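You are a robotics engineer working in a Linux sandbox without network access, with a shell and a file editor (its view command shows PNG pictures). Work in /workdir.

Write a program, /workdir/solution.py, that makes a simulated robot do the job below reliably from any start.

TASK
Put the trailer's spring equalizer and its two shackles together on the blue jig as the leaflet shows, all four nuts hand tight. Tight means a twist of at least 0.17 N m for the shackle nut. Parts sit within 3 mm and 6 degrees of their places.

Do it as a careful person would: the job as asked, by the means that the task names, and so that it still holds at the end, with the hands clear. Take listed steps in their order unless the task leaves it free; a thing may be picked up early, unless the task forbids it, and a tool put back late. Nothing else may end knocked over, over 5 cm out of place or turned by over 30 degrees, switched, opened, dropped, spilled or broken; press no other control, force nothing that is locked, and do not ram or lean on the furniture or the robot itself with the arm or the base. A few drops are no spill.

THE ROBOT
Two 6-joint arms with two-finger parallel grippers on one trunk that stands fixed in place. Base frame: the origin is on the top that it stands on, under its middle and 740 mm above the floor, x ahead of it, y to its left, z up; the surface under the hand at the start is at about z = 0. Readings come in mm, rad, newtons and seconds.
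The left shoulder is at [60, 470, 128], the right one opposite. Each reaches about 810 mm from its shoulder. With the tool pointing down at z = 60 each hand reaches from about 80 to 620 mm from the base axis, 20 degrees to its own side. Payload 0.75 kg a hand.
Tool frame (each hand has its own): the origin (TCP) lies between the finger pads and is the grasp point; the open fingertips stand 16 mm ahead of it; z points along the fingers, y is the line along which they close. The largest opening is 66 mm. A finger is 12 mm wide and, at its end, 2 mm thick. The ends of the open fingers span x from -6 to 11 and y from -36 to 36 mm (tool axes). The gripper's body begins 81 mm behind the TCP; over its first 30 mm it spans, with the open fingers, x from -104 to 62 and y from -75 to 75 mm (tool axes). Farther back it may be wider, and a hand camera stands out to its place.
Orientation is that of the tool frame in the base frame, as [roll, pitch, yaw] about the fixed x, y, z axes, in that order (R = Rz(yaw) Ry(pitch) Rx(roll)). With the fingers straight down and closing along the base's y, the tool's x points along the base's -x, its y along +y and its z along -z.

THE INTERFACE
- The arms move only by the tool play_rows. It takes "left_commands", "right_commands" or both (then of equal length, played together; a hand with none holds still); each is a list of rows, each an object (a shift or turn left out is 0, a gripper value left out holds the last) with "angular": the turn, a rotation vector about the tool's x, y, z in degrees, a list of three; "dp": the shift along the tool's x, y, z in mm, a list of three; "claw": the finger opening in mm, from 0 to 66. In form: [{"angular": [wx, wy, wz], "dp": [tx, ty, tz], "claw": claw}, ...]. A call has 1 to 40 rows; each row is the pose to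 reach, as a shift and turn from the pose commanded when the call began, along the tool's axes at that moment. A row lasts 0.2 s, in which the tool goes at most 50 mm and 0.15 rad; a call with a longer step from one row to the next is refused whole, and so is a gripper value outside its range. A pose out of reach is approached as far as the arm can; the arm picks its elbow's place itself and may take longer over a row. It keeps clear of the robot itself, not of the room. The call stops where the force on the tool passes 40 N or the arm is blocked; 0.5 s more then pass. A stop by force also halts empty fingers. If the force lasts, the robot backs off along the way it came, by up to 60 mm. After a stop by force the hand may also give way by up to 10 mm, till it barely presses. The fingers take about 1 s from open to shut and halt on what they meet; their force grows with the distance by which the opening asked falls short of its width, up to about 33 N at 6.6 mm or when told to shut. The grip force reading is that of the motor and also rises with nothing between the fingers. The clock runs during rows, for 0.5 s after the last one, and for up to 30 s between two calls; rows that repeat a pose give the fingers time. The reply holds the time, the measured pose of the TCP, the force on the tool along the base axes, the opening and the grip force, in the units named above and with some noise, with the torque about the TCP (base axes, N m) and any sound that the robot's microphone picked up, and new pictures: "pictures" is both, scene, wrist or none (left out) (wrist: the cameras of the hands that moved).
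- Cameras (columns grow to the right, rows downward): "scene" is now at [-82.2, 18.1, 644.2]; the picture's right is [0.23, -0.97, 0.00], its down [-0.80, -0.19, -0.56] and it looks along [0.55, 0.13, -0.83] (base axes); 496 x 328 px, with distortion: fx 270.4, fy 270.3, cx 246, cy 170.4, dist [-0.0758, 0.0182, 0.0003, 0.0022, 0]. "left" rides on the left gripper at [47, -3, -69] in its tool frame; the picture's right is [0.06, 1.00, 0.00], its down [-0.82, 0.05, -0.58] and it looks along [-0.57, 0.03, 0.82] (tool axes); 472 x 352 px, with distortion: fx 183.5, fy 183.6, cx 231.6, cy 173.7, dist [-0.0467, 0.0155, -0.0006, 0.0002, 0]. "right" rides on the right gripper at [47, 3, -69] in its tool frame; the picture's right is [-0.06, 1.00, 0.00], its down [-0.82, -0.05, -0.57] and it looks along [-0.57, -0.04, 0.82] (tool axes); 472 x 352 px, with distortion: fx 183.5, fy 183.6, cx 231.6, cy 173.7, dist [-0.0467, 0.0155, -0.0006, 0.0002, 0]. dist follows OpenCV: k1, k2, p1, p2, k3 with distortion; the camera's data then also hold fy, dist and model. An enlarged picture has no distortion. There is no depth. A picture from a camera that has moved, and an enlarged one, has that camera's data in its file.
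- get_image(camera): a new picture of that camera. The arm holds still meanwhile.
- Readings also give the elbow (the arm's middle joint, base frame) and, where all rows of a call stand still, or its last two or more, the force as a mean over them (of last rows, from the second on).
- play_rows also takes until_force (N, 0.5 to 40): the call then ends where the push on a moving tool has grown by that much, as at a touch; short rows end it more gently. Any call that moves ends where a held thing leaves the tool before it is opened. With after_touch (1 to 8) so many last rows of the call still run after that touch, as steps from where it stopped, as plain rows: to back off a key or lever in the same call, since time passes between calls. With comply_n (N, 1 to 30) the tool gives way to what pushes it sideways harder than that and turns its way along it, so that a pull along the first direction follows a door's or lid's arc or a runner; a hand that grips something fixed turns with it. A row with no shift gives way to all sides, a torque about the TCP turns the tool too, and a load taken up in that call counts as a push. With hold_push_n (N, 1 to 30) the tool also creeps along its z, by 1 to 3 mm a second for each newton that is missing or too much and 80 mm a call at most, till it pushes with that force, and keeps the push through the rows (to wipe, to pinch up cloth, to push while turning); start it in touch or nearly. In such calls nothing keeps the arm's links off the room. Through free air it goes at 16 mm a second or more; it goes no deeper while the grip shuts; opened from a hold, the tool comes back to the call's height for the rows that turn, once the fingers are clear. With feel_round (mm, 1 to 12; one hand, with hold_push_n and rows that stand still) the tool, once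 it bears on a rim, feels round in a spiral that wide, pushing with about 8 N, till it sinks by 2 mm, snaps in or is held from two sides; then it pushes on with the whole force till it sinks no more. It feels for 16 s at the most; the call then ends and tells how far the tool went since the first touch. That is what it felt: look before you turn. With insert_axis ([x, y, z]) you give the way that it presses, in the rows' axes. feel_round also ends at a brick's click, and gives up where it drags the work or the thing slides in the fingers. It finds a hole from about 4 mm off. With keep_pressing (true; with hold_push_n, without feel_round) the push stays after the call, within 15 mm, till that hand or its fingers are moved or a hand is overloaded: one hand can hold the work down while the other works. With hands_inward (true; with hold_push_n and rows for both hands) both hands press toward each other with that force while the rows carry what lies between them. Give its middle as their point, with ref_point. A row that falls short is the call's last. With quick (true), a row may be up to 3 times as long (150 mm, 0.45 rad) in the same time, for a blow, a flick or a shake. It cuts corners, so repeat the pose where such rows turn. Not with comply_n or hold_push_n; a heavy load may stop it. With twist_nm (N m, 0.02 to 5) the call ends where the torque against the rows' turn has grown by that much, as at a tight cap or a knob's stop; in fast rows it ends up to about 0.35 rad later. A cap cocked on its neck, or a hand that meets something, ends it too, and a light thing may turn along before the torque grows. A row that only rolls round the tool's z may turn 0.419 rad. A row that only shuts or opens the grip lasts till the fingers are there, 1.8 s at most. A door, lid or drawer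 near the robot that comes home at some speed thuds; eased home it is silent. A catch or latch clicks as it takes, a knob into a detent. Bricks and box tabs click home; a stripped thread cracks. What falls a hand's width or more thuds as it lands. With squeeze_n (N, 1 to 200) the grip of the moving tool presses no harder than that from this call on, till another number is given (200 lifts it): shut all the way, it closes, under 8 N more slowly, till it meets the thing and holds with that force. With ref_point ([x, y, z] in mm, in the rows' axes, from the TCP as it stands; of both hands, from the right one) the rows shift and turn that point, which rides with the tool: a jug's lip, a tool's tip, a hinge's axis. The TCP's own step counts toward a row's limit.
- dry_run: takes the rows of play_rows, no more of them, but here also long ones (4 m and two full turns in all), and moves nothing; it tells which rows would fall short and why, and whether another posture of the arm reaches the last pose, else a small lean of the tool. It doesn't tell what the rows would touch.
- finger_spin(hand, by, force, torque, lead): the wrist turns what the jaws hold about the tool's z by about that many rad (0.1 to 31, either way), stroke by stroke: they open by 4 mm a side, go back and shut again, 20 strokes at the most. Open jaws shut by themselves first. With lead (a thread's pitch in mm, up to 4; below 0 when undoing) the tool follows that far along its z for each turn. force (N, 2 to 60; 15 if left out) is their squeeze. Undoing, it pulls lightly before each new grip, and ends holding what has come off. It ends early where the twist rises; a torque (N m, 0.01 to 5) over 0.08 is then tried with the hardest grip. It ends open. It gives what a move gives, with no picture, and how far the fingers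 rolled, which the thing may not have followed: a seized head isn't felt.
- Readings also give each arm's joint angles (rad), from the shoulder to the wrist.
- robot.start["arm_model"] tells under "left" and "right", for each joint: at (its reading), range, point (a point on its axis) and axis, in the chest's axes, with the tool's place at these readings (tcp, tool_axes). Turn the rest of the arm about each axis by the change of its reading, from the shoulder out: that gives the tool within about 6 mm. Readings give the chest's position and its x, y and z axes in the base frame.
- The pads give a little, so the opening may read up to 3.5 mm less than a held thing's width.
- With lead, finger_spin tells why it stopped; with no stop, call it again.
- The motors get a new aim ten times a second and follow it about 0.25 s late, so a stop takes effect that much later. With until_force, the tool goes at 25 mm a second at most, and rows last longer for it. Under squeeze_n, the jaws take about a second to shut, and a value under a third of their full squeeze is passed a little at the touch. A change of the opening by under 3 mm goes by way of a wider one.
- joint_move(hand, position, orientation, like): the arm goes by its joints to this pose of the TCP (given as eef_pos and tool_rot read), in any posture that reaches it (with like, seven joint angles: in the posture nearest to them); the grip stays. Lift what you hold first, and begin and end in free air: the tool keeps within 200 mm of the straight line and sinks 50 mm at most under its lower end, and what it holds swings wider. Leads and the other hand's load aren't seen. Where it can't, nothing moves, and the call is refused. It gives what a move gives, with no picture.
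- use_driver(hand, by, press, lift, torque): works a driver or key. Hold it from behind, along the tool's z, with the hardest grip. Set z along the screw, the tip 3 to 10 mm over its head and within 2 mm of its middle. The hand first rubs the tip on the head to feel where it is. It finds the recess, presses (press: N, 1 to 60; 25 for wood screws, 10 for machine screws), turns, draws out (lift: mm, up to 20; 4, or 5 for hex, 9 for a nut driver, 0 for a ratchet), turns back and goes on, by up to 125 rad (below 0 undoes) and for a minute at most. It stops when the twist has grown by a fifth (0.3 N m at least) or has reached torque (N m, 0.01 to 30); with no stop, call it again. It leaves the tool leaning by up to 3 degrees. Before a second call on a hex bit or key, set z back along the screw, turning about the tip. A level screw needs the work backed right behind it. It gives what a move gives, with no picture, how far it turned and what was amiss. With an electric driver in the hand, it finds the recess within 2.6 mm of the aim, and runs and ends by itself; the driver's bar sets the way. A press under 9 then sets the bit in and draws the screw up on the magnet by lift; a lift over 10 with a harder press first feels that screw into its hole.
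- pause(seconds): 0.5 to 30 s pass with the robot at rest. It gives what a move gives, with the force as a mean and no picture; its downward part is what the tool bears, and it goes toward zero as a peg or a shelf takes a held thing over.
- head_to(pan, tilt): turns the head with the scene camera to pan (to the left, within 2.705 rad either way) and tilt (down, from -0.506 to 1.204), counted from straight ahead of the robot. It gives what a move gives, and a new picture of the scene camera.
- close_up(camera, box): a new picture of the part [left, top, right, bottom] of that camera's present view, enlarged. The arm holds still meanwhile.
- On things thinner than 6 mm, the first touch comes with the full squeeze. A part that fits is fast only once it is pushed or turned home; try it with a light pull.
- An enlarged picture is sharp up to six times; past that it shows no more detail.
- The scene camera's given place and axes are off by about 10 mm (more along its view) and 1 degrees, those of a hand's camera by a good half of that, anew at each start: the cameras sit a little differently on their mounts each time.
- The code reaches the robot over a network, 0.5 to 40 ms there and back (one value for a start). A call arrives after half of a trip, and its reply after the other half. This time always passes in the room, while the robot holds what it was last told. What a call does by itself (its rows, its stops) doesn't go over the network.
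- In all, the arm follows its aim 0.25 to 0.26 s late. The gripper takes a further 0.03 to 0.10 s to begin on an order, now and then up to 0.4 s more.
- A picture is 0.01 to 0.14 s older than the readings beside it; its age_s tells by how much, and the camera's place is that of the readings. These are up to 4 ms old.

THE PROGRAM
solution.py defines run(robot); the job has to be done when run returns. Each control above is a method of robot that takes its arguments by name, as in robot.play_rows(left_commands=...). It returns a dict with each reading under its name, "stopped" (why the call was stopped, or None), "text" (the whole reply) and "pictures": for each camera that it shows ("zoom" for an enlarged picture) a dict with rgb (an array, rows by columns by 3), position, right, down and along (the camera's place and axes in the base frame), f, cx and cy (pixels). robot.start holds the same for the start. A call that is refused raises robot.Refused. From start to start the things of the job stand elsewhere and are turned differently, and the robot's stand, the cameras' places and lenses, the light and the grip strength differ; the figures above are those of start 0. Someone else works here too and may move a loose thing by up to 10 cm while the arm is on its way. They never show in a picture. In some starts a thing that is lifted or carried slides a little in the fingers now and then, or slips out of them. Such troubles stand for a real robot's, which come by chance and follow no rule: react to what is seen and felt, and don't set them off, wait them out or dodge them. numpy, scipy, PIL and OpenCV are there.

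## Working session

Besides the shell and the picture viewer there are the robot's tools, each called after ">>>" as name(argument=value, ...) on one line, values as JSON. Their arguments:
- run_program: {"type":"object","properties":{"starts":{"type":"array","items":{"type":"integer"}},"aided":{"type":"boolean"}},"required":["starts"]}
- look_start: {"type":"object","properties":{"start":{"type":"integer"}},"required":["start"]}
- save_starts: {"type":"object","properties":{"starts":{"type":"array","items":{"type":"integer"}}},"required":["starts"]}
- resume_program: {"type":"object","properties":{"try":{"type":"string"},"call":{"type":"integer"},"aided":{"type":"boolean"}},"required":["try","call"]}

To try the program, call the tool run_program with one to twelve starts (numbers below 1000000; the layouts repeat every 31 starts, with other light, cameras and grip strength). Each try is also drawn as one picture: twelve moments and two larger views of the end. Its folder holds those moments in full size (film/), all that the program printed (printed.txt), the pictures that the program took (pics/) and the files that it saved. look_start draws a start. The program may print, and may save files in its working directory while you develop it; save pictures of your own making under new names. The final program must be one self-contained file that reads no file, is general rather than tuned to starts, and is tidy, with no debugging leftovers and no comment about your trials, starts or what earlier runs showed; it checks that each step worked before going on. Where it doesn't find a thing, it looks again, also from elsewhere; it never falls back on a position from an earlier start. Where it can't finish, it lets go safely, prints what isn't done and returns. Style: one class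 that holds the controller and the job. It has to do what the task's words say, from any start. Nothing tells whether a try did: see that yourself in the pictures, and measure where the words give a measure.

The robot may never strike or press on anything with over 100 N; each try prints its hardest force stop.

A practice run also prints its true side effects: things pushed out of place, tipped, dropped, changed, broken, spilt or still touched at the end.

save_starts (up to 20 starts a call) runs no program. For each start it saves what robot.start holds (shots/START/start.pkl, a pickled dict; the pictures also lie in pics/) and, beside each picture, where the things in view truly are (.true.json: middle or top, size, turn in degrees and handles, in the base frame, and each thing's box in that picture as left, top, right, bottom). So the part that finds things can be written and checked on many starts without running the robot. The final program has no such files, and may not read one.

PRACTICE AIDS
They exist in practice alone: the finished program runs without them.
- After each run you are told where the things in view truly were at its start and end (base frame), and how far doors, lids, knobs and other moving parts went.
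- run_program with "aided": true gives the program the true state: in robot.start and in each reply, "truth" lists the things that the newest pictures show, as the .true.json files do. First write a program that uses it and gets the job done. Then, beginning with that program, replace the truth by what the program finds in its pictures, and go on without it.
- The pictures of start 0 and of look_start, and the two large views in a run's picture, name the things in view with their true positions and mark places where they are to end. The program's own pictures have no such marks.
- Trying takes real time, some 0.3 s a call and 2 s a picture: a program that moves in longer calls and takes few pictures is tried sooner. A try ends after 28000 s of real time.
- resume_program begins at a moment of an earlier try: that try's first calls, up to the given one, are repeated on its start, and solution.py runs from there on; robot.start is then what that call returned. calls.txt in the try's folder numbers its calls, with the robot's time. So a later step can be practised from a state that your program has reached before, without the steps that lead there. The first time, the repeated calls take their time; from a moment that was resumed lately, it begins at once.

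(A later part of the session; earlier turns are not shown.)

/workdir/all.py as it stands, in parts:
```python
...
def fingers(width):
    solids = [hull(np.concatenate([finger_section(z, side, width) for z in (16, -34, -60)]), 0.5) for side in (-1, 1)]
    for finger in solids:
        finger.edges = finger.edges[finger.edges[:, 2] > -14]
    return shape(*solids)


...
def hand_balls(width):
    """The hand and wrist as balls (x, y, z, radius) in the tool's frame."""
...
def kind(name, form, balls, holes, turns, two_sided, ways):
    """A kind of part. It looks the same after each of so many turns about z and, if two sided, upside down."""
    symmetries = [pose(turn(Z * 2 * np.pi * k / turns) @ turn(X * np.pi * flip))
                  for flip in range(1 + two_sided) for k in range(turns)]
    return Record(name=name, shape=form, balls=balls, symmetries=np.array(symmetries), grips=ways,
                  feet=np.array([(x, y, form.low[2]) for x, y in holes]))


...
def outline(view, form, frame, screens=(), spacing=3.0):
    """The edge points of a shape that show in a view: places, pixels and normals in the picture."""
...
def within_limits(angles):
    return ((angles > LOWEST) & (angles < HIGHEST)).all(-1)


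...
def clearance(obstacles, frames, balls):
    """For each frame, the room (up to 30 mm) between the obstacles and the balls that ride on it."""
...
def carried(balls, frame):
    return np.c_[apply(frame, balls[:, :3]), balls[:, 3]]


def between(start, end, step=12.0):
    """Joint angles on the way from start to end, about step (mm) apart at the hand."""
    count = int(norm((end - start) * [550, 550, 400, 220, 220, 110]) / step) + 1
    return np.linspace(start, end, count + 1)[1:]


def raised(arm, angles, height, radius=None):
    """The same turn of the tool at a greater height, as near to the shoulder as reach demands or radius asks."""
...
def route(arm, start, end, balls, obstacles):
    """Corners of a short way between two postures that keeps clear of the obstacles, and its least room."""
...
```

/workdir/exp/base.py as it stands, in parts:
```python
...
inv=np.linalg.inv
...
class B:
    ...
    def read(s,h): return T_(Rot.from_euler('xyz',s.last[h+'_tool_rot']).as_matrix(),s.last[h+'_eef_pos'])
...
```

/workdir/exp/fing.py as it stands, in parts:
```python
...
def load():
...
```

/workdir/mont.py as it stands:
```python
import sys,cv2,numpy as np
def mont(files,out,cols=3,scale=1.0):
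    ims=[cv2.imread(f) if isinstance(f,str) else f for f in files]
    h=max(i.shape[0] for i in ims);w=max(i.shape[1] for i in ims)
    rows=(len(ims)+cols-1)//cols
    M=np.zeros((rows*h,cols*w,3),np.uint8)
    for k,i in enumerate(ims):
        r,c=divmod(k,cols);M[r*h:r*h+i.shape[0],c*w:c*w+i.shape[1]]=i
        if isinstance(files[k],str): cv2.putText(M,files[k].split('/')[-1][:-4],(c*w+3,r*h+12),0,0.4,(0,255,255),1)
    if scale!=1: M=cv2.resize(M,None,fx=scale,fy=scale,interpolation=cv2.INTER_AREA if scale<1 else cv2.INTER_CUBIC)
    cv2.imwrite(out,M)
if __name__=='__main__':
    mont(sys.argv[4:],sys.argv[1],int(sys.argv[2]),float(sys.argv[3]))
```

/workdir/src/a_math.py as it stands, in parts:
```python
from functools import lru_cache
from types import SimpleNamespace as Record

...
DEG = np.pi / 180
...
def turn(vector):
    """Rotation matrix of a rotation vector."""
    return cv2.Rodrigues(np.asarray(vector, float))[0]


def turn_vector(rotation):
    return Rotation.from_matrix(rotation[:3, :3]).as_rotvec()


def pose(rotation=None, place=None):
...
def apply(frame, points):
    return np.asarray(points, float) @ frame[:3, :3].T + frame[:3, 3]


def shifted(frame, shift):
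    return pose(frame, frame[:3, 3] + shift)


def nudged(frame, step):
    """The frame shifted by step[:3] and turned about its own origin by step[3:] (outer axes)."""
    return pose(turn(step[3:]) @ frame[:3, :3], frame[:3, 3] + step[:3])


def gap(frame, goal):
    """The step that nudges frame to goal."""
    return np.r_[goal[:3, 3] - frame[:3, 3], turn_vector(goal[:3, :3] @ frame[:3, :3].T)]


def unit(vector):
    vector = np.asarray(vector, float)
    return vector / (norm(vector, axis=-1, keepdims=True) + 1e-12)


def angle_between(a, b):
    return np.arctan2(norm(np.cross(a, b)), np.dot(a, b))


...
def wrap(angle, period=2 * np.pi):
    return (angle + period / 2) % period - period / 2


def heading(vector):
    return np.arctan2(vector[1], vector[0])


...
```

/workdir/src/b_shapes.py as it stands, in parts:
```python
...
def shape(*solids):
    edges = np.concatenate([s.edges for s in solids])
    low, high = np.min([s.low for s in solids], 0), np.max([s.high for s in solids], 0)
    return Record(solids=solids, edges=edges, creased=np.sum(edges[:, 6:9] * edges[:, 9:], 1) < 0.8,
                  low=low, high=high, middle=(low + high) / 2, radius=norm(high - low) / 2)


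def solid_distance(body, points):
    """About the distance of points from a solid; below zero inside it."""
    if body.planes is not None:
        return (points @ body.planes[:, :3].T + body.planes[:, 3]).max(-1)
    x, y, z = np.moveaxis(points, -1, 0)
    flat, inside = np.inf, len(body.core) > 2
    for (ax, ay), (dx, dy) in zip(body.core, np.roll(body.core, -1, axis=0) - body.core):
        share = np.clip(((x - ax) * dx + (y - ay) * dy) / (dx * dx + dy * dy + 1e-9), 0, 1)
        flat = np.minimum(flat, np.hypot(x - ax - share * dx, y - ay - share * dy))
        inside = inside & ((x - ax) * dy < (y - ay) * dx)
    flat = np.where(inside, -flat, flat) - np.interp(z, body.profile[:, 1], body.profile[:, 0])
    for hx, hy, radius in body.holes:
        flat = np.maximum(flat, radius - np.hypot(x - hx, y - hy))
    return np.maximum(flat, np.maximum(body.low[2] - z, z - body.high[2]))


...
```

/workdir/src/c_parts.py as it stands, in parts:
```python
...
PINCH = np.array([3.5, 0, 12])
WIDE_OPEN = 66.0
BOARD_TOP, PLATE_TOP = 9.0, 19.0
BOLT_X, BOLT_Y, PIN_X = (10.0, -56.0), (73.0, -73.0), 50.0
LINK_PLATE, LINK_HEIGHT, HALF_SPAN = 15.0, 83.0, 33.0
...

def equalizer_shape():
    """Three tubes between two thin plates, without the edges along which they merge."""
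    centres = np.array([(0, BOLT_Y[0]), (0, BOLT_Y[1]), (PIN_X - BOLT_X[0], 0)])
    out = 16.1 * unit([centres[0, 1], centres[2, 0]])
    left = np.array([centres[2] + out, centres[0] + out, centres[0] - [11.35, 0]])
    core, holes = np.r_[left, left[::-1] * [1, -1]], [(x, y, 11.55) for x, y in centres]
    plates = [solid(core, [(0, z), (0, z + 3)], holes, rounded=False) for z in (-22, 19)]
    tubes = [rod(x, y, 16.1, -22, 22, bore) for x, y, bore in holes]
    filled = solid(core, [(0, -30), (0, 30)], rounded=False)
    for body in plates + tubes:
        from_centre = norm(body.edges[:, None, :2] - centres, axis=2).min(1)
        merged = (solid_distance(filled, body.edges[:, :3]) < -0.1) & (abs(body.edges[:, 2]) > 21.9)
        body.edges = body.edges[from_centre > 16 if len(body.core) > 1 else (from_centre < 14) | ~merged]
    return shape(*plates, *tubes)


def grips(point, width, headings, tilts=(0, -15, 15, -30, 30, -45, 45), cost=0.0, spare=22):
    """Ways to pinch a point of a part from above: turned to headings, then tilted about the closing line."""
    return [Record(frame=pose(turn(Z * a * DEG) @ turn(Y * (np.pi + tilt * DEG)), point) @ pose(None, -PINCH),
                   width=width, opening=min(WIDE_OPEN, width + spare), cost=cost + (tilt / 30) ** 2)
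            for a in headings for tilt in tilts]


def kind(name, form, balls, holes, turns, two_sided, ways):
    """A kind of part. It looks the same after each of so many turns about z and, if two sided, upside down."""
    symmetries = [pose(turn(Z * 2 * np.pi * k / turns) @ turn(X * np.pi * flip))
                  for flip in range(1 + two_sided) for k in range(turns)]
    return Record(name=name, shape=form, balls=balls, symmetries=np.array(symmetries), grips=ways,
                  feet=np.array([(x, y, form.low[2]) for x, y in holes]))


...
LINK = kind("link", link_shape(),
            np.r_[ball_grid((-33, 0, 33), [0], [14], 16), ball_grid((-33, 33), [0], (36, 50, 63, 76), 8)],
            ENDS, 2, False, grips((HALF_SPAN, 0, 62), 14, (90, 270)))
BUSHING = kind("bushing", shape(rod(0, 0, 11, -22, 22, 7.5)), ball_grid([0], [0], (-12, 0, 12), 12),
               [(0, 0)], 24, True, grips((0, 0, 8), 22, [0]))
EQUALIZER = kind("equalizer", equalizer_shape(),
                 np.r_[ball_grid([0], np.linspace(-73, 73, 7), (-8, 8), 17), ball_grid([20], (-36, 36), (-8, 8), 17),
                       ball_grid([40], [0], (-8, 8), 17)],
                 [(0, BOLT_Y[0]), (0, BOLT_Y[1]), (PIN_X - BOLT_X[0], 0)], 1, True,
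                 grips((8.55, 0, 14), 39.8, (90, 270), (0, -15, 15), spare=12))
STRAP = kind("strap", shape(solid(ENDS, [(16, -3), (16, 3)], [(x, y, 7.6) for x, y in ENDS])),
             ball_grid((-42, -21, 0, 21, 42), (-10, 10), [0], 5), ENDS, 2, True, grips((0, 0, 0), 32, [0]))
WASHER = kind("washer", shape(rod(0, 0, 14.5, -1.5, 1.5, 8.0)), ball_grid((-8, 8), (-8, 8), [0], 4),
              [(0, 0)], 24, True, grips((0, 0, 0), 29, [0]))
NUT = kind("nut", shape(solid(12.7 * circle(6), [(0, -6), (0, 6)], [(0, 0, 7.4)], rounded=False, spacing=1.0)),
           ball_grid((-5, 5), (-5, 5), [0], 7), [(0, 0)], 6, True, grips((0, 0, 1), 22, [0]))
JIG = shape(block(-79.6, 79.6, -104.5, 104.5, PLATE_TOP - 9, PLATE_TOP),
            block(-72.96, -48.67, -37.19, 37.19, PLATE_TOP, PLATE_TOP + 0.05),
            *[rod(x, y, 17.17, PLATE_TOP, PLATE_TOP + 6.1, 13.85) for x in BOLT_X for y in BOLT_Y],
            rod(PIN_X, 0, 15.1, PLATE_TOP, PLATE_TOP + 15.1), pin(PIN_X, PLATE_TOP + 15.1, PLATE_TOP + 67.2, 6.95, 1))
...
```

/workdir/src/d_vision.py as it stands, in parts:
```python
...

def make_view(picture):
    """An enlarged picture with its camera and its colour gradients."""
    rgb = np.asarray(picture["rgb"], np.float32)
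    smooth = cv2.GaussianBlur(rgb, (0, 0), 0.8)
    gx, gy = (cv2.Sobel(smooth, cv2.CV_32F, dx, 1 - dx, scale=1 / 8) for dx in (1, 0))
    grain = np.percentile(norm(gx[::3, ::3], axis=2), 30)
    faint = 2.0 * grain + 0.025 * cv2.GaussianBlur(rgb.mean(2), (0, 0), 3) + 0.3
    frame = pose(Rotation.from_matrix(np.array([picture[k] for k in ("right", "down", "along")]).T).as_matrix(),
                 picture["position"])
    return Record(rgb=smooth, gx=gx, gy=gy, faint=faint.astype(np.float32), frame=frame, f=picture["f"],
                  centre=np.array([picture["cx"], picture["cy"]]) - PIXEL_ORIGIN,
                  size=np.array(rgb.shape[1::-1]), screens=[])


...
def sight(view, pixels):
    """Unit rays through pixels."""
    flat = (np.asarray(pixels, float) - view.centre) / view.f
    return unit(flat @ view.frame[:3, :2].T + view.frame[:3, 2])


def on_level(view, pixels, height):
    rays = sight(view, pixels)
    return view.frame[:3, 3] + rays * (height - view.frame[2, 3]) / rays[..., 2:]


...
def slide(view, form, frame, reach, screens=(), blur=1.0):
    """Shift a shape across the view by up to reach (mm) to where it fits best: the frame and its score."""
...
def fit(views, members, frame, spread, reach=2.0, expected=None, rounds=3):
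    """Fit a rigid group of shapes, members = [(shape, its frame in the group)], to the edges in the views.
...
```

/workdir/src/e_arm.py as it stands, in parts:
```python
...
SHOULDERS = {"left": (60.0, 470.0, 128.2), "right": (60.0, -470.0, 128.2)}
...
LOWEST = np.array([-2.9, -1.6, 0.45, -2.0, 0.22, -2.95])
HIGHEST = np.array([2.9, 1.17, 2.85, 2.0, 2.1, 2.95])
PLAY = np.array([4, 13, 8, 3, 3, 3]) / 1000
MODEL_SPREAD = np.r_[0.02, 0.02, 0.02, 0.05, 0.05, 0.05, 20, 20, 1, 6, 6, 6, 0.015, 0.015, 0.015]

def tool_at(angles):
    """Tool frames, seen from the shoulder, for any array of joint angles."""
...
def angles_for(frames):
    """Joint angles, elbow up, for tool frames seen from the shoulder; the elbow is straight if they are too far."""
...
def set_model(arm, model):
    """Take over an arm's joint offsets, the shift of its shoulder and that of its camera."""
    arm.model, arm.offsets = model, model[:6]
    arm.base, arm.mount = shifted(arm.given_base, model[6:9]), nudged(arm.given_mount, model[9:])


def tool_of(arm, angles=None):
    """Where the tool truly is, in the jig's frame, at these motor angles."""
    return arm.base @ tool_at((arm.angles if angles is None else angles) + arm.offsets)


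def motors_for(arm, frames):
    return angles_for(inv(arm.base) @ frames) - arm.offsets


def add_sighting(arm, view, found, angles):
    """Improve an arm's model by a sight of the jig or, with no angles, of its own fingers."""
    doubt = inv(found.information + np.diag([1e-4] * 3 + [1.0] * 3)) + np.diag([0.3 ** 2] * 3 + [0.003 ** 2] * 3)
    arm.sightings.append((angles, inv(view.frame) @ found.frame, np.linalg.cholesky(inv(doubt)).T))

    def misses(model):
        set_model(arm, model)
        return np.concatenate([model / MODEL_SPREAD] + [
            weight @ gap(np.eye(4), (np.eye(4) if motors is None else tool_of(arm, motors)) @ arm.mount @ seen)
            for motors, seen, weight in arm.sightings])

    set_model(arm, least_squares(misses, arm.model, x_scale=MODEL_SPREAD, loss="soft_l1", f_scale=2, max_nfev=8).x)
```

```bash
cd /workdir; df -h . | tail -1; du -sh runs; ls runs/009_start0/pics | head -4; cat > src/g_control.py <<'E'


# ---------------------------------------------------------------- the controller and the job

class Setback(Exception):
    """A step did not work out; the job looks again and goes on from there."""


class Assembler:
    def __init__(self, robot):
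        self.robot = robot
        self.base = np.eye(4)
        self.parts = []
        self.lenses = dict(robot.start["pictures"])
        self.arms = [Record(name=name, shoulder=pose(None, place), held=None, sightings=[], in_step=False,
                            parked=False, sag=np.array([0, 0.015, 0.007, 0, 0, 0])) for name, place in SHOULDERS.items()]
        self.take_readings(robot.start)
        for arm in self.arms:
            arm.aim = arm.angles.copy()
            arm.given_mount = inv(arm.shoulder @ tool_at(arm.angles)) @ camera_frame(self.lenses[arm.name])

    # ------------------------------------------------------------ moving

    def take_readings(self, reply):
        for arm in self.arms:
            rotation = Rotation.from_euler("xyz", reply[arm.name + "_tool_rot"]).as_matrix()
            arm.angles = angles_for(inv(arm.shoulder) @ pose(rotation, reply[arm.name + "_eef_pos"]))
            arm.width = reply[arm.name + "_width"]
            arm.force, arm.torque = (np.array(reply[f"{arm.name}_ft_{key}"]) for key in ("force", "torque"))
        return reply

    def play(self, arm, aims, claw=None, **options):
        """Send the motors through these aims, one a row. Returns why the robot stopped short, if it did."""
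        for first in range(0, len(aims), 40):
            steps = inv(tool_at(arm.aim)) @ tool_at(aims[first:first + 40])
            rows = [{"dp": step[:3, 3].tolist(), "angular": (turn_vector(step) / DEG).tolist()} for step in steps]
            if claw is not None:
                rows[0]["claw"] = float(claw)
            reply = self.take_readings(self.robot.play_rows(**{arm.name + "_commands": rows}, **options))
            if reply["stopped"] or "out of reach" in reply["text"]:
                arm.aim, arm.in_step = arm.angles - arm.sag, False
                return reply["stopped"] or "out of reach"
            arm.aim = np.array(aims[first:first + 40][-1])
        return None

    def get_in_step(self, arm):
        """Rows count from the last command, which is unknown at first and after a stop: set it anew."""
        if not arm.in_step:
            aim = arm.angles - arm.sag
            frame = arm.shoulder @ tool_at(aim)
            self.take_readings(self.robot.joint_move(
                hand=arm.name, position=frame[:3, 3].tolist(),
                orientation=Rotation.from_matrix(frame[:3, :3]).as_euler("xyz").tolist()))
            arm.aim, arm.in_step = aim, True

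    def glide(self, arm, corners, speed=100.0, claw=None, free=True):
        """Move through postures at about speed (mm/s), each motor leading by its play. Free moves teach the sag."""
        aims, here, ways = [], arm.angles, np.zeros(6)
        for corner in corners:
            count = len(between(here, corner, speed * ROW_TIME / 1.4))
            ways = np.where(abs(corner - here) > 0.003, np.sign(corner - here), ways)
            shares = np.arange(1, count + 1) / count
            shares -= 0.4 * np.sin(2 * np.pi * shares) / (2 * np.pi)
            aims += list(here + np.outer(shares, corner - here) - arm.sag + ways * PLAY)
            here = corner
        stopped = self.play(arm, aims + aims[-1:], claw, quick=True)
        if stopped:
            raise Setback(f"the {arm.name} arm stopped: {stopped}")
        if free:
            self.learn_sag(arm, here, ways)

    @staticmethod
    def learn_sag(arm, expected, ways):
        ways = np.r_[ways[0], max(ways[1], 0), ways[2:]]
        arm.sag = np.clip(arm.sag + abs(ways) * (arm.angles - expected) * [1, 1, 1, 0.6, 0.6, 0.6], -0.06, 0.08)

    def settle(self, arm, goal, points, hover=0.0, tolerance=0.4, slack=1.0, tries=7):
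        """Work the joints through their friction till points of the tool stand right for the goal frame.

        With hover, the shoulder alone keeps them that much higher (within slack), so that lowering the
        shoulder, which disturbs no other joint, brings them home. Returns the sideways miss that is left.
        """
        target = motors_for(arm, goal)
        rates = point_rates(arm, target, points)
        rise = rates[:, 2].mean(0)
        sideways = (rates[:, :2] - rates[:, :2, 1:2] * rise / rise[1]).reshape(-1, 6)
        wrist = np.r_[sideways[:, 3:], 12 * np.eye(3)]
        for attempt in range(tries + 1):
            off = arm.angles - target
            miss, too_high = norm((sideways @ off).reshape(-1, 2), axis=1).max(), rise @ off - hover
            if attempt == tries or (miss < tolerance and abs(too_high) < slack and abs(np.delete(off, 1)).max() < 0.02):
                return miss
            ways = np.r_[np.where(abs(off[:3]) > [0.003, np.inf, 0.005], -np.sign(off[:3]), 0), 0, 0, 0]
            wanted = np.where(ways == 0, off, 0)
            wanted[3:] = np.linalg.lstsq(wrist, np.r_[-sideways[:, :3] @ wanted[:3], 0, 0, 0], rcond=None)[0]
            too_high = rise @ wanted - hover
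            if abs(too_high) > 0.7 * slack:
                wanted[1], ways[1] = wanted[1] - too_high / rise[1], 1
            aims = target + wanted - arm.sag + DITHER
            aims[:3] += ways * (PLAY - DITHER[:3])
            if too_high < -0.7 * slack:
                aims = np.r_[[aims[0] - [0, 0.05, 0, 0, 0, 0]] * 3, aims]
            stopped = self.play(arm, aims, quick=True)
            if stopped:
                raise Setback(f"the {arm.name} arm stopped: {stopped}")
            self.learn_sag(arm, target + wanted, np.r_[ways[:3], 1, 1, 1])

    def lower(self, arm, depth, speed=20.0):
        """Aim the tool deeper by the shoulder alone. Returns how far it sank."""
        before = tool_of(arm)[2, 3]
        rate = point_rates(arm, arm.angles, [PINCH])[0, 2, 1]
        end = arm.aim.copy()
        end[1] = arm.angles[1] - depth / rate - arm.sag[1] + PLAY[1]
        count = int(abs((end - arm.aim)[1] * rate) / (speed * ROW_TIME)) + 1
        stopped = self.play(arm, np.linspace(arm.aim, end, count + 1)[1:])
        if stopped:
            raise Setback(f"the {arm.name} arm stopped: {stopped}")
        return before - tool_of(arm)[2, 3]

    def straight(self, arm, goal, speed=60.0, claw=None, free=True):
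        """Move the tool to a frame along a straight line."""
        start = tool_of(arm)
        step = gap(start, goal)
        count = int(norm(step[:3]) / (speed * ROW_TIME)) + 1
        frames = np.array([nudged(start, step * share) for share in np.arange(1, count + 1) / count])
        self.glide(arm, np.clip(motors_for(arm, frames), LOWEST - 0.04, HIGHEST + 0.04), 400, claw, free)

    def grip(self, arm, claw, **options):
        self.play(arm, [arm.aim], claw, **options)

    def obstacles(self, without=None):
        fixed = [(form, np.eye(4)) for form in (GROUND, JIG, PEGS, RESTS, LEAFLET)] + [(ROBOT, self.base)]
        return fixed + [(part.kind.shape, part.frame) for part in self.parts if part is not without]

    @staticmethod
    def moving_balls(arm, width):
        balls = hand_balls(round(width))
        return np.r_[balls, carried(arm.held.kind.balls, arm.in_hand)] if arm.held else balls

    def travel(self, arm, end, claw=None):
        """Go to a posture round whatever stands in the way, with the other arm parked."""
        for other in self.arms:
            if other is not arm:
                self.park(other)
        corners, _ = route(arm, arm.angles, end, self.moving_balls(arm, max(arm.width, claw or 0)),
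                           self.obstacles(arm.held))
        arm.parked = False
        self.glide(arm, corners, 170 if arm.held else 260, claw)
        self.get_in_step(arm)

    def park(self, arm):
        if not arm.parked:
            arm.parked = True
            self.travel(arm, PARKED)
            arm.parked = True

    def withdraw(self):
        """Swing the arms, which start above the work, out of the head camera's sight."""
        for arm in self.arms:
            self.glide(arm, [np.r_[arm.angles[0], PARKED[1:5], arm.angles[5]], PARKED], 260, WIDE_OPEN, free=False)
            self.get_in_step(arm)
            arm.parked = True
E
cat > src/h_see.py <<'E'

    # ------------------------------------------------------------ looking

    def enlarge(self, camera, directions):
        """An enlarged picture that takes in these directions (camera axes) as far as the camera sees them."""
        lens = self.lenses[camera]
        size = np.array(np.shape(lens["rgb"])[1::-1])
        flat = directions[:, :2] / np.maximum(directions[:, 2:], 1e-3)
        pixels = np.clip(lens["f"] * flat + [lens["cx"], lens["cy"]], 0, size)
        half = size * np.clip((np.ptp(pixels, axis=0) / size).max(), 1 / 6, 1) / 2
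        middle = np.clip((pixels.min(0) + pixels.max(0)) / 2, half, size - half)
        box = np.round(np.r_[middle - half, middle + half]).astype(int).tolist()
        return make_view(self.robot.close_up(camera=camera, box=box)["pictures"]["zoom"])

    def look(self, arm, points, margin=8.0):
        """A hand camera's view of points, set in the jig's frame."""
        points = (np.reshape(points, (-1, 1, 3)) + margin * np.r_[np.eye(3), -np.eye(3)]).reshape(-1, 3)
        view = self.enlarge(arm.name, apply(inv(tool_of(arm) @ arm.mount), points))
        arm.angles = angles_for(inv(arm.shoulder) @ view.frame @ inv(arm.given_mount))
        view.tool = tool_of(arm)
        view.frame, view.screens = view.tool @ arm.mount, [(fingers(round(arm.width)), view.tool, 1.0)]
        return view

    def find_jig(self):
        """Find the jig with the head camera; from then on, everything is reckoned in the jig's frame."""
        for pan, tilt in ((0, 1.0), (0.4, 0.9), (-0.4, 0.9), (0, 0.7)):
            self.take_readings(self.robot.head_to(pan=pan, tilt=tilt))
            wide = self.enlarge("scene", np.array([[-0.7, -0.4, 1], [0.7, 0.4, 1]]))
            for place, yaw in blue_plates(wide):
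                corners = apply(pose(turn(Z * yaw), place), box_corners(JIG) * 1.3)
                views = [self.enlarge("scene", apply(inv(wide.frame), corners)), wide]
                found = search(views, [(JIG, np.eye(4)), (BOARD, np.eye(4))],
                               [pose(turn(Z * (yaw + twist)), place) for twist in (0, -0.05, 0.05)],
                               (15, 15, 15, 0.03, 0.03, 0.05), 25, 10)
                if found.score > 0.4:
                    self.head = inv(found.frame)
                    self.base = inv(pose(turn(Z * heading(found.frame[:, 0])), found.frame[:3, 3] * [1, 1, 0]))
                    for arm in self.arms:
                        arm.given_base = self.base @ arm.shoulder
                        set_model(arm, np.zeros(15))
                    return
        raise Setback("the jig is not in sight")

    def sight_fingers(self, arm):
        view = self.look(arm, apply(tool_of(arm), [(4, -36, 12), (4, 36, 12)]), 14)
        view.frame, view.screens = arm.mount, []
        guesses = [pose(turn(Z * twist), arm.mount[:3, 2] * depth) for depth in (0, -5, 5, -10, 10, -15, 15)
                   for twist in (-0.015, 0.015)]
        found = search([view], [(fingers(round(arm.width)), np.eye(4))], guesses, (8, 8, 8, 0.02, 0.02, 0.03), 16, 2)
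        if found.score > 0.5:
            add_sighting(arm, view, found, None)
        return found.score > 0.5

    def calibrate(self, arm):
        """Learn where an arm's tool and camera truly are, from sights of its fingers and of the jig."""
        facing = heading(-arm.base[:3, 3])
        seen, seen_fingers = 0, False
        for twist, lean, aside, height in CALIBRATION_LOOKS:
            rotation = turn(Z * (facing + aside * DEG)) @ turn(-Y * lean * DEG) @ turn(Z * twist * DEG) @ turn(Y * np.pi)
            along = rotation @ unit([-0.15, 0, 1])
            frame = pose(rotation, along * height / along[2] - rotation @ arm.mount[:3, 3])
            self.travel(arm, raised(arm, motors_for(arm, frame), 140), 50)
            view = self.look(arm, box_corners(JIG), 15)
            seen_fingers = seen_fingers or self.sight_fingers(arm)
            view.frame = view.tool @ arm.mount
            rough = seen < 3
            guesses = [pose(turn(Z * a), Z * z) for z in (0, -10, 10) for a in (0, -0.05, 0.05, -0.1, 0.1)]
            found = search([view], [(JIG, np.eye(4))], guesses, (15, 15, 15, 0.08, 0.08, 0.08),
                           35 if rough else 15, 9 if rough else 5, enough=0.62)
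            if found.score > 0.5:
                add_sighting(arm, view, found, motors_for(arm, view.tool))
                seen += 1
            if seen >= 6 and seen_fingers:
                return
        raise Setback(f"the {arm.name} hand's camera does not find the jig")
E
python3 - <<'E'
s=open('/workdir/src/d_vision.py').read()
s=s.replace('''def make_view(picture):''','''def camera_frame(picture):
    axes = np.array([picture[key] for key in ("right", "down", "along")]).T
    return pose(Rotation.from_matrix(axes).as_matrix(), picture["position"])


def make_view(picture):''')
s=s.replace('''    frame = pose(Rotation.from_matrix(np.array([picture[k] for k in ("right", "down", "along")]).T).as_matrix(),
                 picture["position"])
    return Record(rgb=smooth, gx=gx, gy=gy, faint=faint.astype(np.float32), frame=frame, f=picture["f"],
''','''    return Record(rgb=smooth, gx=gx, gy=gy, faint=faint.astype(np.float32), frame=camera_frame(picture), f=picture["f"],
''')
s+='''

def search(views, members, guesses, spread, leeway, reach, enough=0.8):
    """The best fit that starts from one of the guesses, each first slid by up to leeway (mm) in the first view."""
    best = None
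    for guess in guesses:
        form, local = members[0]
        moved, _ = slide(views[0], form, guess @ local, leeway, views[0].screens, blur=2.0)
        found = fit(views, members, moved @ inv(local), spread, reach, guess, rounds=3 + (reach > 2) + (reach > 5))
        if best is None or found.score > best.score:
            best = found
        if best.score > enough:
            break
    return best


def seen_from(view, frame):
    """The same view, reckoned in another frame."""
    back = inv(frame)
    return Record(**{**vars(view), "frame": back @ view.frame,
                     "screens": [(form, back @ place, margin) for form, place, margin in view.screens]})


def blue_plates(view):
    """Places and headings of the blue patches that are about as large as the jig."""
    red, green, blue = np.moveaxis(view.rgb + 5, 2, 0)
    blueness = np.log(blue * blue / (red * green))
    plates = []
    for level in np.percentile(blueness, 99) * np.array([0.7, 0.55, 0.85]):
        mask = cv2.morphologyEx((blueness > level).astype(np.uint8), cv2.MORPH_OPEN, np.ones((3, 3)))
        for contour in cv2.findContours(mask, cv2.RETR_EXTERNAL, cv2.CHAIN_APPROX_SIMPLE)[0]:
            middle, sides, angle = cv2.minAreaRect(on_level(view, contour[:, 0], PLATE_TOP)[:, :2].astype(np.float32))
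            misfit = abs(np.sort(sides) - (JIG.high - JIG.low)[:2]).max()
            if misfit < 50:
                plates.append((misfit, (*middle, 0), wrap((angle + 90 * (sides[0] > sides[1])) * DEG, np.pi)))
    return [plate[1:] for plate in sorted(plates)]
'''
open('/workdir/src/d_vision.py','w').write(s)
s=open('/workdir/src/b_shapes.py').read()
s=s.replace('''def solid_distance(''','''def box_corners(form):
    return np.array(list(product(*zip(form.low, form.high))))


def solid_distance(''')
open('/workdir/src/b_shapes.py','w').write(s)
s=open('/workdir/src/a_math.py').read()
s=s.replace('from types','from itertools import product\nfrom types')
open('/workdir/src/a_math.py','w').write(s)
s=open('/workdir/src/e_arm.py').read()
s=s.replace('''PLAY = np.array([4, 13, 8, 3, 3, 3]) / 1000
''','''PARKED = np.array([0, -0.28, 1.7, 0, 1.72, 0])
ROW_TIME = 0.2
PLAY = np.array([3, 12, 8, 3, 3, 3]) / 1000  # how far friction lets each joint trail its aim
DITHER = np.array([[0, a, 0, b, b, b] for a, b in ((5, 8), (-5, -6), (5, 4), (-5, -2), (0, 0))]) / 1000
CALIBRATION_LOOKS = [(0, 15, 0, 230), (60, 30, 25, 230), (120, 15, -10, 260), (20, 40, -30, 210), (-60, 25, -25, 290),
                     (-120, 25, 10, 220), (-30, 35, 30, 230), (0, 20, 0, 300), (90, 25, 0, 220), (-90, 25, 0, 250)]
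''')
s=s.replace('''def add_sighting(''','''def point_rates(arm, angles, points):
    """How points of the tool move with each joint: an array of points by axes by joints, in mm/rad."""
    moved = [apply(frame, points) for frame in tool_of(arm, angles + 1e-4 * np.r_[np.zeros((1, 6)), np.eye(6)])]
    return np.moveaxis(np.array(moved[1:]) - moved[0], 0, -1) / 1e-4


def add_sighting(''')
open('/workdir/src/e_arm.py','w').write(s)
E
```

```text
/dev/vda        252G  1.9G   80G   3% /
386M	runs
000_left.json
000_left.png
000_right.json
000_right.png
```

```bash
cd /workdir; cat > src/i_handle.py <<'E'

    # ------------------------------------------------------------ choosing grips

    def grip_costs(self, arm, part, frame, lift, opening=None):
        """For each likeness of the part at a frame and each grip: how awkward that is, endless if impossible."""
        ways = part.kind.grips
        tools = (frame @ part.kind.symmetries)[:, None] @ np.array([way.frame for way in ways])
        low, high = motors_for(arm, tools), motors_for(arm, pose(None, Z * lift) @ tools)
        possible = within_limits(low) & within_limits(high) & (tools[..., 2, 2] < -0.55)
        costs = np.full(possible.shape, np.inf)
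        if possible.any():
            room = clearance(self.obstacles(part), tools[possible], hand_balls(opening or ways[0].opening))
            strain = np.maximum(0, 0.9 - high[possible, 2]) * 4 + np.maximum(0, abs(low[possible, 5]) - 2.4) * 3
            costs[possible] = np.where(room > 2, 12 / np.maximum(room, 2) + strain, np.inf)
            costs[possible] += 0.05 * abs(low[possible, 5]) + 40 * tools[possible, 2, 1] ** 2
        return costs

    def plan(self, part, goal, entry):
        """The easiest way for one hand to take a part from where it is to a goal, or None."""
        best = None
        for arm in self.arms:
            taking = self.grip_costs(arm, part, part.frame, 45)
            if np.isinf(taking).all():
                continue
            leaving = self.grip_costs(arm, part, shifted(goal, Z * part.kind.drop), entry - part.kind.drop + 12,
                                      part.kind.grips[0].width + 10)
            totals = taking.min(0) + leaving.min(0) + [way.cost for way in part.kind.grips]
            index = totals.argmin()
            if totals[index] < (best.cost if best else np.inf):
                best = Record(arm=arm, cost=totals[index], grip=part.kind.grips[index],
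                              start=part.frame @ part.kind.symmetries[taking[:, index].argmin()],
                              goal=goal @ part.kind.symmetries[leaving[:, index].argmin()])
        return best

    # ------------------------------------------------------------ taking

    def measure(self, view, part, spread, leeway, reach=2.0):
        """Fit a part that is not in a hand to a view, near where it is believed to be."""
        others = [(other.kind.shape, other.frame, 0.5) for other in self.parts
                  if other is not part and norm(other.frame[:3, 3] - part.frame[:3, 3]) < 170]
        view = Record(**{**vars(view), "screens": view.screens + others})
        local = seen_from(view, part.frame)
        found = search([local], [(part.kind.shape, np.eye(4))], [np.eye(4)], spread, leeway, reach)
        found.frame = part.frame @ found.frame
        return found

    def measure_held(self, arm):
        """See how the part sits in the fingers."""
        part = arm.held
        view = self.look(arm, apply(tool_of(arm) @ arm.in_hand, box_corners(part.kind.shape)), 4)
        pinch = pose(None, PINCH)
        guesses = [pose(turn(Y * a)) for a in (0, -0.15, 0.15, -0.3, 0.3)]
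        found = search([seen_from(view, view.tool @ pinch)], [(part.kind.shape, inv(pinch) @ arm.in_hand)], guesses,
                       (3, 0.5, 3, 0.04, 0.12, 0.03), 5, 2, enough=0.65)
        if found.score > 0.4:
            arm.in_hand = pinch @ found.frame @ inv(pinch) @ arm.in_hand
        part.frame = view.tool @ arm.in_hand
        return found.score > 0.4

    def pick(self, part, plan):
        arm, way = plan.arm, plan.grip
        part.frame = plan.start
        corners = apply(part.frame, box_corners(part.kind.shape))
        tool = part.frame @ way.frame
        above = corners[:, 2].max() - apply(tool, PINCH)[2] + 12
        aside = tool @ pose(None, -15 * X)
        back = (apply(tool, PINCH)[2] + above + 20 - apply(aside, PINCH)[2]) / tool[2, 2]
        self.travel(arm, raised(arm, motors_for(arm, aside @ pose(None, back * Z)), 0), WIDE_OPEN)
        found = self.measure(self.look(arm, corners, 12), part, (8, 8, 2, 0.02, 0.02, 0.1), 12, 3)
        if found.score < 0.4:
            raise Setback(f"a {part.kind.name} is not where it was")
        part.frame = found.frame
        tool = part.frame @ way.frame
        self.glide(arm, motors_for(arm, np.array([shifted(tool, Z * (above + h)) for h in (18, 0)])), claw=way.opening)
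        self.settle(arm, shifted(tool, Z * above), [PINCH], tolerance=1.5, slack=5)
        self.straight(arm, shifted(tool, Z))
        self.settle(arm, tool, [PINCH], tolerance=0.8, slack=1.2, tries=3)
        self.play(arm, [arm.angles - arm.sag], 0)
        self.grip(arm, 0)
        if abs(arm.width - way.width + 1.5) > 4:
            raise Setback(f"the fingers missed a {part.kind.name}")
        arm.held, arm.in_hand = part, inv(way.frame)
        self.glide(arm, [raised(arm, arm.angles, tool[2, 3] + 40)], 60)
        self.measure_held(arm)

    # ------------------------------------------------------------ putting

    def approach(self, arm, goal, hover=6.0, tolerance=0.4):
        """Bring the held part over a frame, so that the shoulder alone can lower it there."""
        tool, feet = goal @ inv(arm.in_hand), apply(arm.in_hand, arm.held.kind.feet)
        target = motors_for(arm, tool)
        lift = np.eye(6)[1] / point_rates(arm, target, feet)[:, 2, 1].mean()
        self.glide(arm, [target + lift * (hover + 16), target + lift * (hover + 3)], 60)
        return self.settle(arm, tool, feet, hover, tolerance, slack=2.5)

    def release(self, arm, rise):
        part = arm.held
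        self.play(arm, [arm.angles - arm.sag], part.kind.grips[0].width + 10)
        arm.held = None
        self.straight(arm, shifted(tool_of(arm), Z * rise), free=False)

    def height_over(self, arm, goal):
        feet = arm.held.kind.feet
        return (apply(tool_of(arm) @ arm.in_hand, feet) - apply(goal, feet))[:, 2].mean()

    def sight_seat(self, arm, goal, entry):
        """Carry the held part over its seat and see where that is: the shift that the goal needs."""
        part = arm.held
        tool = shifted(goal, Z * (entry + 28)) @ inv(arm.in_hand)
        self.travel(arm, raised(arm, motors_for(arm, shifted(tool, -25 * unit(tool[:3, 0] * [1, 1, 0]))), 0))
        self.measure_held(arm)
        feet = apply(goal, part.kind.feet)
        view = self.look(arm, np.r_[feet, feet + Z * entry], 40)
        view.screens += [(p.kind.shape, p.frame, 1.0) for p in self.parts if p.seat or p is part]
        found = search([view], [(JIG, np.eye(4))], [np.eye(4)], (3, 3, 3, 0.005, 0.005, 0.005), 4, 2)
        correction = found.frame
        links = [p for p in self.parts if p.kind is LINK and p.seat and abs(p.frame[1, 3] - goal[1, 3]) < 10]
        for link in links:
            view = self.look(arm, feet + Z * entry, 22)
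            found = self.measure(view, link, (2, 2, 0.7, 0.004, 0.004, 0.03), 3, 1.5)
            if found.score > 0.4:
                link.frame = found.frame
            correction = link.frame @ inv(link.seat.frame)
        return correction

    def put_on(self, part, plan, seat):
        arm = plan.arm
        goal = self.sight_seat(arm, plan.goal, seat.entry) @ plan.goal
        self.approach(arm, shifted(goal, Z * seat.entry))
        self.lower(arm, self.height_over(arm, goal) - seat.entry + 5)
        if part.kind is EQUALIZER:
            self.straight(arm, shifted(goal, Z * 58) @ inv(arm.in_hand), 30)
            self.settle(arm, shifted(goal, Z * 44) @ inv(arm.in_hand), apply(arm.in_hand, part.kind.feet), 6, 0.3, 2.5)
            self.lower(arm, self.height_over(arm, goal) - 44 + 6)
            if self.height_over(arm, goal) > 41.5:
                raise Setback("the equalizer does not go on")
        if self.height_over(arm, goal) > seat.entry - 2.5:
            raise Setback(f"a {part.kind.name} does not go on")
        self.straight(arm, shifted(goal, Z * part.kind.drop) @ inv(arm.in_hand), 40, free=False)
        self.release(arm, 125 - apply(tool_of(arm), PINCH)[2])
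        part.frame, part.seat = goal @ inv(plan.goal) @ seat.frame, seat
        self.straight(arm, tool_of(arm) @ pose(None, -20 * X), claw=WIDE_OPEN, free=False)
        found = self.measure(self.look(arm, apply(part.frame, box_corners(part.kind.shape))), part,
                             (2, 2, 2, 0.02, 0.02, 0.03), 3)
        part.frame = found.frame
E
python3 - <<'E'
s=open('/workdir/src/c_parts.py').read()
s=s.replace("def kind(name, form, balls, holes, turns, two_sided, ways):","def kind(name, form, balls, holes, turns, two_sided, ways, drop=0.0):").replace("grips=ways,\n","grips=ways, drop=drop,\n").replace("(0, -15, 15), spare=12))","(0, -15, 15), spare=12), drop=25)")
s+='''

def seats():
    """The places of the parts in the leaflet's order, each with the height over it at which the part goes on."""
    shoulder, tips = PLATE_TOP + LINK_PLATE, PLATE_TOP + LINK_HEIGHT
    bolts, pairs = [(x, y) for x in BOLT_X for y in BOLT_Y], [(np.mean(BOLT_X), y) for y in BOLT_Y]
    steps = [(LINK, pairs, PLATE_TOP, PLATE_TOP + 6), (BUSHING, [(PIN_X, 0)], shoulder, JIG.high[2]),
             (BUSHING, bolts, shoulder, tips), (EQUALIZER, [(BOLT_X[0], 0)], shoulder, tips),
             (STRAP, pairs, shoulder + 44, tips), (WASHER, bolts, shoulder + 50, tips), (NUT, bolts, shoulder + 53, tips)]
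    return [Record(kind=sort, frame=pose(None, (x, y, foot - sort.shape.low[2])), entry=top - foot)
            for sort, places, foot, top in steps for x, y in places]
'''
open('/workdir/src/c_parts.py','w').write(s)
E
cat > exp/devhooks.py <<'E'


# ---------------- dev hooks
import pickle, time, os, traceback, base64, zlib
np.set_printoptions(precision=1, suppress=True, linewidth=200, sign=' ', floatmode='fixed')
LOG=open('log.txt','w'); STATE=Record(t=0,n=0,calls=0,last=None,views=[],depth=0)
def log(*a,show=False):
    line='%4d %6.1f '%(STATE.calls,STATE.t)+' '*STATE.depth+' '.join(('%.2f'%x if isinstance(x,float) else str(x)) for x in a); LOG.write(line+'\n'); LOG.flush()
    if show: print(line)
def g6(a,b): return gap(a,b)*[1,1,1,57.3,57.3,57.3]
_search=search
def search(views,members,guesses,*a,**k):
    t=time.process_time(); r=_search(views,members,guesses,*a,**k)
    if getattr(STATE,'quiet',False): return r
    import sys; who=sys._getframe(1).f_code.co_name+'<'+sys._getframe(2).f_code.co_name
    v=views[0]; im=(255*(np.clip(v.rgb[...,::-1],0,255)/255)**.75).astype(np.uint8).copy()
    for form,local in members:
        for u,w in outline(v,form,r.frame@local,v.screens)[1]: im[int(round(w)),int(round(u))]=(0,0,255)
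    cv2.putText(im,'%d %s %.2f'%(STATE.n,who,r.score),(3,14),0,.5,(255,0,255),1); os.makedirs('fit',exist_ok=True); cv2.imwrite('fit/%03d.png'%STATE.n,im)
    log('fit#%d'%STATE.n,who,r.score,r.count,g6(guesses[0],r.frame),'cpu',time.process_time()-t); STATE.n+=1
    return r
class Spy:
    def __init__(s,r): s.r=r; s.start=r.start; s.Refused=r.Refused; s.replies=[]
    def __getattr__(s,n):
        def f(**k):
            r=getattr(s.r,n)(**k); STATE.calls+=1; STATE.t=r.get('time',STATE.t); STATE.last=r
            s.replies.append((n,k,{a:b for a,b in r.items() if a!='pictures'}))
            extra=[l for l in r['text'].split('\n') if not l.startswith(('time','left_','right_','chest','head'))]
            if n!='close_up' and (extra or r.get('stopped')): log('  !',n,r.get('stopped'),extra)
            return r
        return f
def trace(cls,*names):
    for n in names:
        def w(self,*a,_f=getattr(cls,n),_n=n,**k):
            c=STATE.calls; STATE.depth+=1
            try: r=_f(self,*a,**k)
            finally: STATE.depth-=1
            arm=a[0] if a and hasattr(a[0],'sag') else None
            log(_n,'calls',STATE.calls-c,'->',r if isinstance(r,(float,bool,str,np.bool_)) else '',*((arm.name[0],apply(tool_of(arm),PINCH),'w',arm.width,'F',arm.force,'sag',(arm.sag*1000).round().astype(int)) if arm else ()))
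            return r
        setattr(cls,n,w)
KIND={'link':LINK,'bushing':BUSHING,'equalizer':EQUALIZER,'strap':STRAP,'washer':WASHER,'nut':NUT}
def truth_origin(things): return np.array(max([t['centre'] for t in things if 'strap' in t['name']],key=lambda c:c[1]))*[1,1,0]+[-55,175,0]
def truth_parts(things):
    J=truth_origin(things); out=[]
    for t in things:
        k=KIND[t['name'].split()[-1]]; R=turn(Z*(t['yaw']+(90 if k is not NUT else 0))*DEG)
        out.append(Record(kind=k,seat=None,tilt=t['tilt'],frame=pose(R,np.array(t['centre'])-J)@pose(None,{'link':[0,0,-41.5],'equalizer':[-20,0,0]}.get(k.name,[0,0,0]))))
    return out
def dump_state(a,name):
    seats_=getattr(a,'seats',[])
    P=[{**vars(p),'kind':p.kind.name,'seat':next((i for i,s in enumerate(seats_) if s is p.seat),None)} for p in a.parts]
    A=[{**vars(r),'held':next((i for i,p in enumerate(a.parts) if p is r.held),None)} for r in a.arms]
    os.makedirs('state',exist_ok=True)
    pickle.dump(dict(parts=P,arms=A,base=a.base,head=a.head,lenses={k:{**v,'rgb':np.zeros(v['rgb'].shape,np.uint8)} for k,v in a.lenses.items()}),open(f'state/{STATE.calls}.pkl','wb')); log('STATE',name)
def load_state(cls,robot,blob):
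    d=pickle.loads(zlib.decompress(base64.b64decode(blob))); robot.start={**robot.pause(seconds=.5),'pictures':d['lenses']}; a=cls(robot); a.base=d['base']; a.head=d['head']
    if not hasattr(a,'seats'): a.seats=seats()
    a.parts=[Record(**{**p,'kind':KIND[p['kind']],'seat':None if p['seat'] is None else a.seats[p['seat']]}) for p in d['parts']]
    for arm,r in zip(a.arms,d['arms']): vars(arm).update({**r,'held':None if r['held'] is None else a.parts[r['held']]})
    a.take_readings(robot.start); return a
E
cat > exp/t1.py <<'E'
trace(Assembler,'settle','lower','straight','travel','grip','calibrate','release')
def run(robot):
    robot=Spy(robot); a=Assembler(robot); a.seats=seats()
    try:
        a.withdraw(); a.find_jig()
        things=robot.get_image(camera='scene')['truth']; J=truth_origin(things); log('J',J,a.base[:3,3],show=True)
        a.parts=truth_parts(things)
        for arm in a.arms: a.calibrate(arm); log(arm.name,arm.model*np.r_[[100]*6,[1]*6,[100]*3],arm.base[:3,3]+J,show=True)
        for seat in a.seats[:8]:
            dump_state(a,seat.kind.name)
            plans=[(a.plan(p,seat.frame,seat.entry),p) for p in a.parts if p.kind is seat.kind and not p.seat and p.tilt<3]
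            plans=[x for x in plans if x[0]]
            if not plans: log('no plan',seat.kind.name,show=True); continue
            plan,part=min(plans,key=lambda x:x[0].cost)
            log('PLAN',part.kind.name,plan.arm.name,part.frame[:3,3],'tilt',angle_between(plan.grip.frame[:3,2],-Z)/DEG,plan.cost)
            a.pick(part,plan); dump_state(a,'held'); a.put_on(part,plan,seat)
            tr=[t for t in STATE.last['truth'] if part.kind.name in t['name']]; t=min(tr,key=lambda t:norm(t['centre']-J-seat.frame[:3,3])) if tr else None
            log('DONE',part.kind.name,g6(seat.frame,part.frame),t and (t['centre']-J,t['yaw'],t['tilt']),show=True)
    except Exception: log(traceback.format_exc()[-500:],show=True)
    pickle.dump(robot.replies,open('replies.pkl','wb'))
E
cat > build.py <<'E'
import sys,glob,base64,zlib
src=''.join(open(f).read() for f in sorted(glob.glob('/workdir/src/*.py')))
if len(sys.argv)>1:
    src+=open('/workdir/exp/devhooks.py').read()
    if len(sys.argv)>2: src+='BLOB=%r\n'%base64.b64encode(zlib.compress(open(sys.argv[2],'rb').read()))
    src+=open(sys.argv[1]).read()
compile(src,'solution.py','exec'); open('/workdir/solution.py','w').write(src)
E
python3 build.py exp/t1.py
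cat > /tmp/a.py <<'E'
from dev import *
import json
for s in range(16):
    T=json.load(open(glob.glob(f'shots/{s}/pics/*scene*.true.json')[0]))['things']
    print(s,[(t['name'].split()[-1][:2],*map(int,t['centre'][:2]),t['tilt']) for t in T if t['name'].split()[-1] in('link','equalizer')],'bush tilts',[t['tilt'] for t in T if 'bush' in t['name']])
    st=pickle.load(open(f'shots/{s}/start.pkl','rb'))
E
./py /tmp/a.py
```

```text
0 [('eq', 418, 268, 0), ('li', 293, 493, 98), ('li', 252, -49, 0)] bush tilts [0, 0, 0, 0, 0]
1 [('eq', 411, 327, 0), ('li', 441, 128, 0), ('li', 169, -63, 0)] bush tilts [0, 0, 0, 0, 0]
2 [('eq', 435, 220, 0), ('li', 41, 216, 0), ('li', 189, 38, 0)] bush tilts [0, 0, 0, 0, 0]
3 [('eq', 435, 170, 0), ('li', 201, -24, 0), ('li', 319, 124, 0)] bush tilts [0, 0, 0, 0, 0]
4 [('eq', 385, 220, 0), ('li', 158, 79, 0), ('li', 193, 164, 0)] bush tilts [0, 0, 0, 0, 0]
5 [('eq', 483, 282, 0), ('li', 78, 315, 98), ('li', 86, 93, 98)] bush tilts [0, 90, 0, 0, 0]
6 [('eq', 534, 198, 0), ('li', 96, -83, 0), ('li', 240, -71, 0)] bush tilts [0, 0, 0, 0, 0]
7 [('eq', 421, 182, 0), ('li', 382, 389, 0), ('li', 216, 38, 0)] bush tilts [0, 0, 0, 0, 0]
8 [('eq', 435, 220, 0), ('li', 287, 183, 0), ('li', 361, 436, 98)] bush tilts [90, 0, 0, 0, 0]
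9 [('eq', 459, 259, 5), ('li', 122, 297, 0), ('li', 291, 343, 0)] bush tilts [0, 0, 0, 0, 0]
10 [('eq', 451, 143, 0), ('li', 203, -151, 0), ('li', 76, 173, 0)] bush tilts [0, 0, 0, 0, 0]
11 [('eq', 438, 178, 0), ('li', 340, 357, 0), ('li', 192, 82, 0)] bush tilts [90, 0, 0, 0, 0]
12 [('eq', 484, 307, 0), ('li', 245, 190, 0), ('li', 94, 212, 0)] bush tilts [0, 90, 0, 0, 0]
13 [('eq', 494, 245, 6), ('li', 352, 342, 0), ('li', 359, 208, 0)] bush tilts [90, 0, 0, 0, 0]
14 [('eq', 413, 357, 0), ('li', 107, -97, 0), ('li', 178, 281, 0)] bush tilts [0, 0, 90, 0, 0]
15 [('eq', 494, 143, 0), ('li', 383, 84, 0), ('li', 384, 397, 98)] bush tilts [0, 0, 0, 0, 0]
```

>>> run_program(starts=[7], aided=true)

```text
start 7: the program ran to its end; ended at 103 s after 56 calls; force stops 0; side effects: eq link0 is still touched; picture: runs/010_start7/film.png
truly, at the start (base frame, mm): black equalizer middle [421.0, 182.0, 31.0], turned 1.0 degrees; two bolt shackle link middle [382.0, 389.0, 51.0], turned 36.0 degrees; shackle strap middle [460.0, -160.0, 22.0], turned -90.0 degrees; two bolt shackle link middle [216.0, 38.0, 51.0], turned 20.0 degrees; shackle strap middle [460.0, -225.0, 22.0], turned -90.0 degrees; bronze bushing middle [419.0, 279.0, 31.0], turned -140.0 degrees; bronze bushing middle [148.0, 271.0, 22.0], turned -14.0 degrees; bronze bushing middle [449.0, 399.0, 31.0], turned -79.0 degrees; bronze bushing middle [77.0, 102.0, 22.0], turned -86.0 degrees; bronze bushing middle [303.0, 309.0, 31.0], turned 11.0 degrees; shackle washer middle [350.0, -150.0, 19.0], turned -90.0 degrees; shackle washer middle [350.0, -205.0, 19.0], turned -90.0 degrees; shackle washer middle [350.0, -260.0, 19.0], turned -90.0 degrees; shackle washer middle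 [350.0, -315.0, 19.0], turned -90.0 degrees; shackle nut middle [172.0, -121.0, 6.0], turned 170.0 degrees; shackle nut middle [142.0, -202.0, 6.0], turned 7.0 degrees
truly, at the end (base frame, mm): black equalizer middle [421.0, 182.0, 31.0], turned 1.0 degrees; two bolt shackle link middle [381.0, 89.0, 63.0], turned -90.0 degrees; shackle strap middle [460.0, -160.0, 22.0], turned -90.0 degrees; two bolt shackle link middle [216.0, 38.0, 51.0], turned 20.0 degrees; shackle strap middle [460.0, -225.0, 22.0], turned -90.0 degrees; bronze bushing middle [419.0, 279.0, 31.0], turned -140.0 degrees; bronze bushing middle [148.0, 271.0, 22.0], turned -14.0 degrees; bronze bushing middle [449.0, 399.0, 31.0], turned -79.0 degrees; bronze bushing middle [77.0, 102.0, 22.0], turned -86.0 degrees; bronze bushing middle [303.0, 309.0, 31.0], turned 11.0 degrees; shackle washer middle [350.0, -150.0, 19.0], turned -90.0 degrees; shackle washer middle [350.0, -205.0, 19.0], turned -90.0 degrees; shackle washer middle [350.0, -260.0, 19.0], turned -90.0 degrees; shackle washer middle [350.0, -315.0, 19.0], turned -90.0 degrees; shackle nut middle [172.0, -121.0, 6.0], turned 170.0 degrees; shackle nut middle [142.0, -202.0, 6.0], turned 7.0 degrees
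   8   14.7 J [ 405.0   15.0    0.0] [-377.5   -7.0    0.0]
  21   36.2 left [ -0.5  -0.4  -0.1  -0.3   3.7   0.1 -18.3  -6.4  -1.0  -5.3   6.7  -2.7   0.6  -0.2  -1.0] [  69.7  471.6  127.2]
  35   63.2 right [ -0.3  -0.2   0.1   0.9   1.0  -3.0 -26.0  -7.4  -0.4   5.4   3.2   0.6  -0.1   0.7  -0.1] [  61.0 -469.5  127.8]
  56  103.0 Traceback (most recent call last):
  File "solution.py", line 1115, in run
    a.pick(part,plan); dump_state(a,'held'); a.put_on(part,plan,seat)
                                             ~~~~~~~~^^^^^^^^^^^^^^^^
  File "solution.py", line 1031, in put_on
    raise Setback(f"a {part.kind.name} does not go on")
<run_path>.Setback: a link does not go on
```

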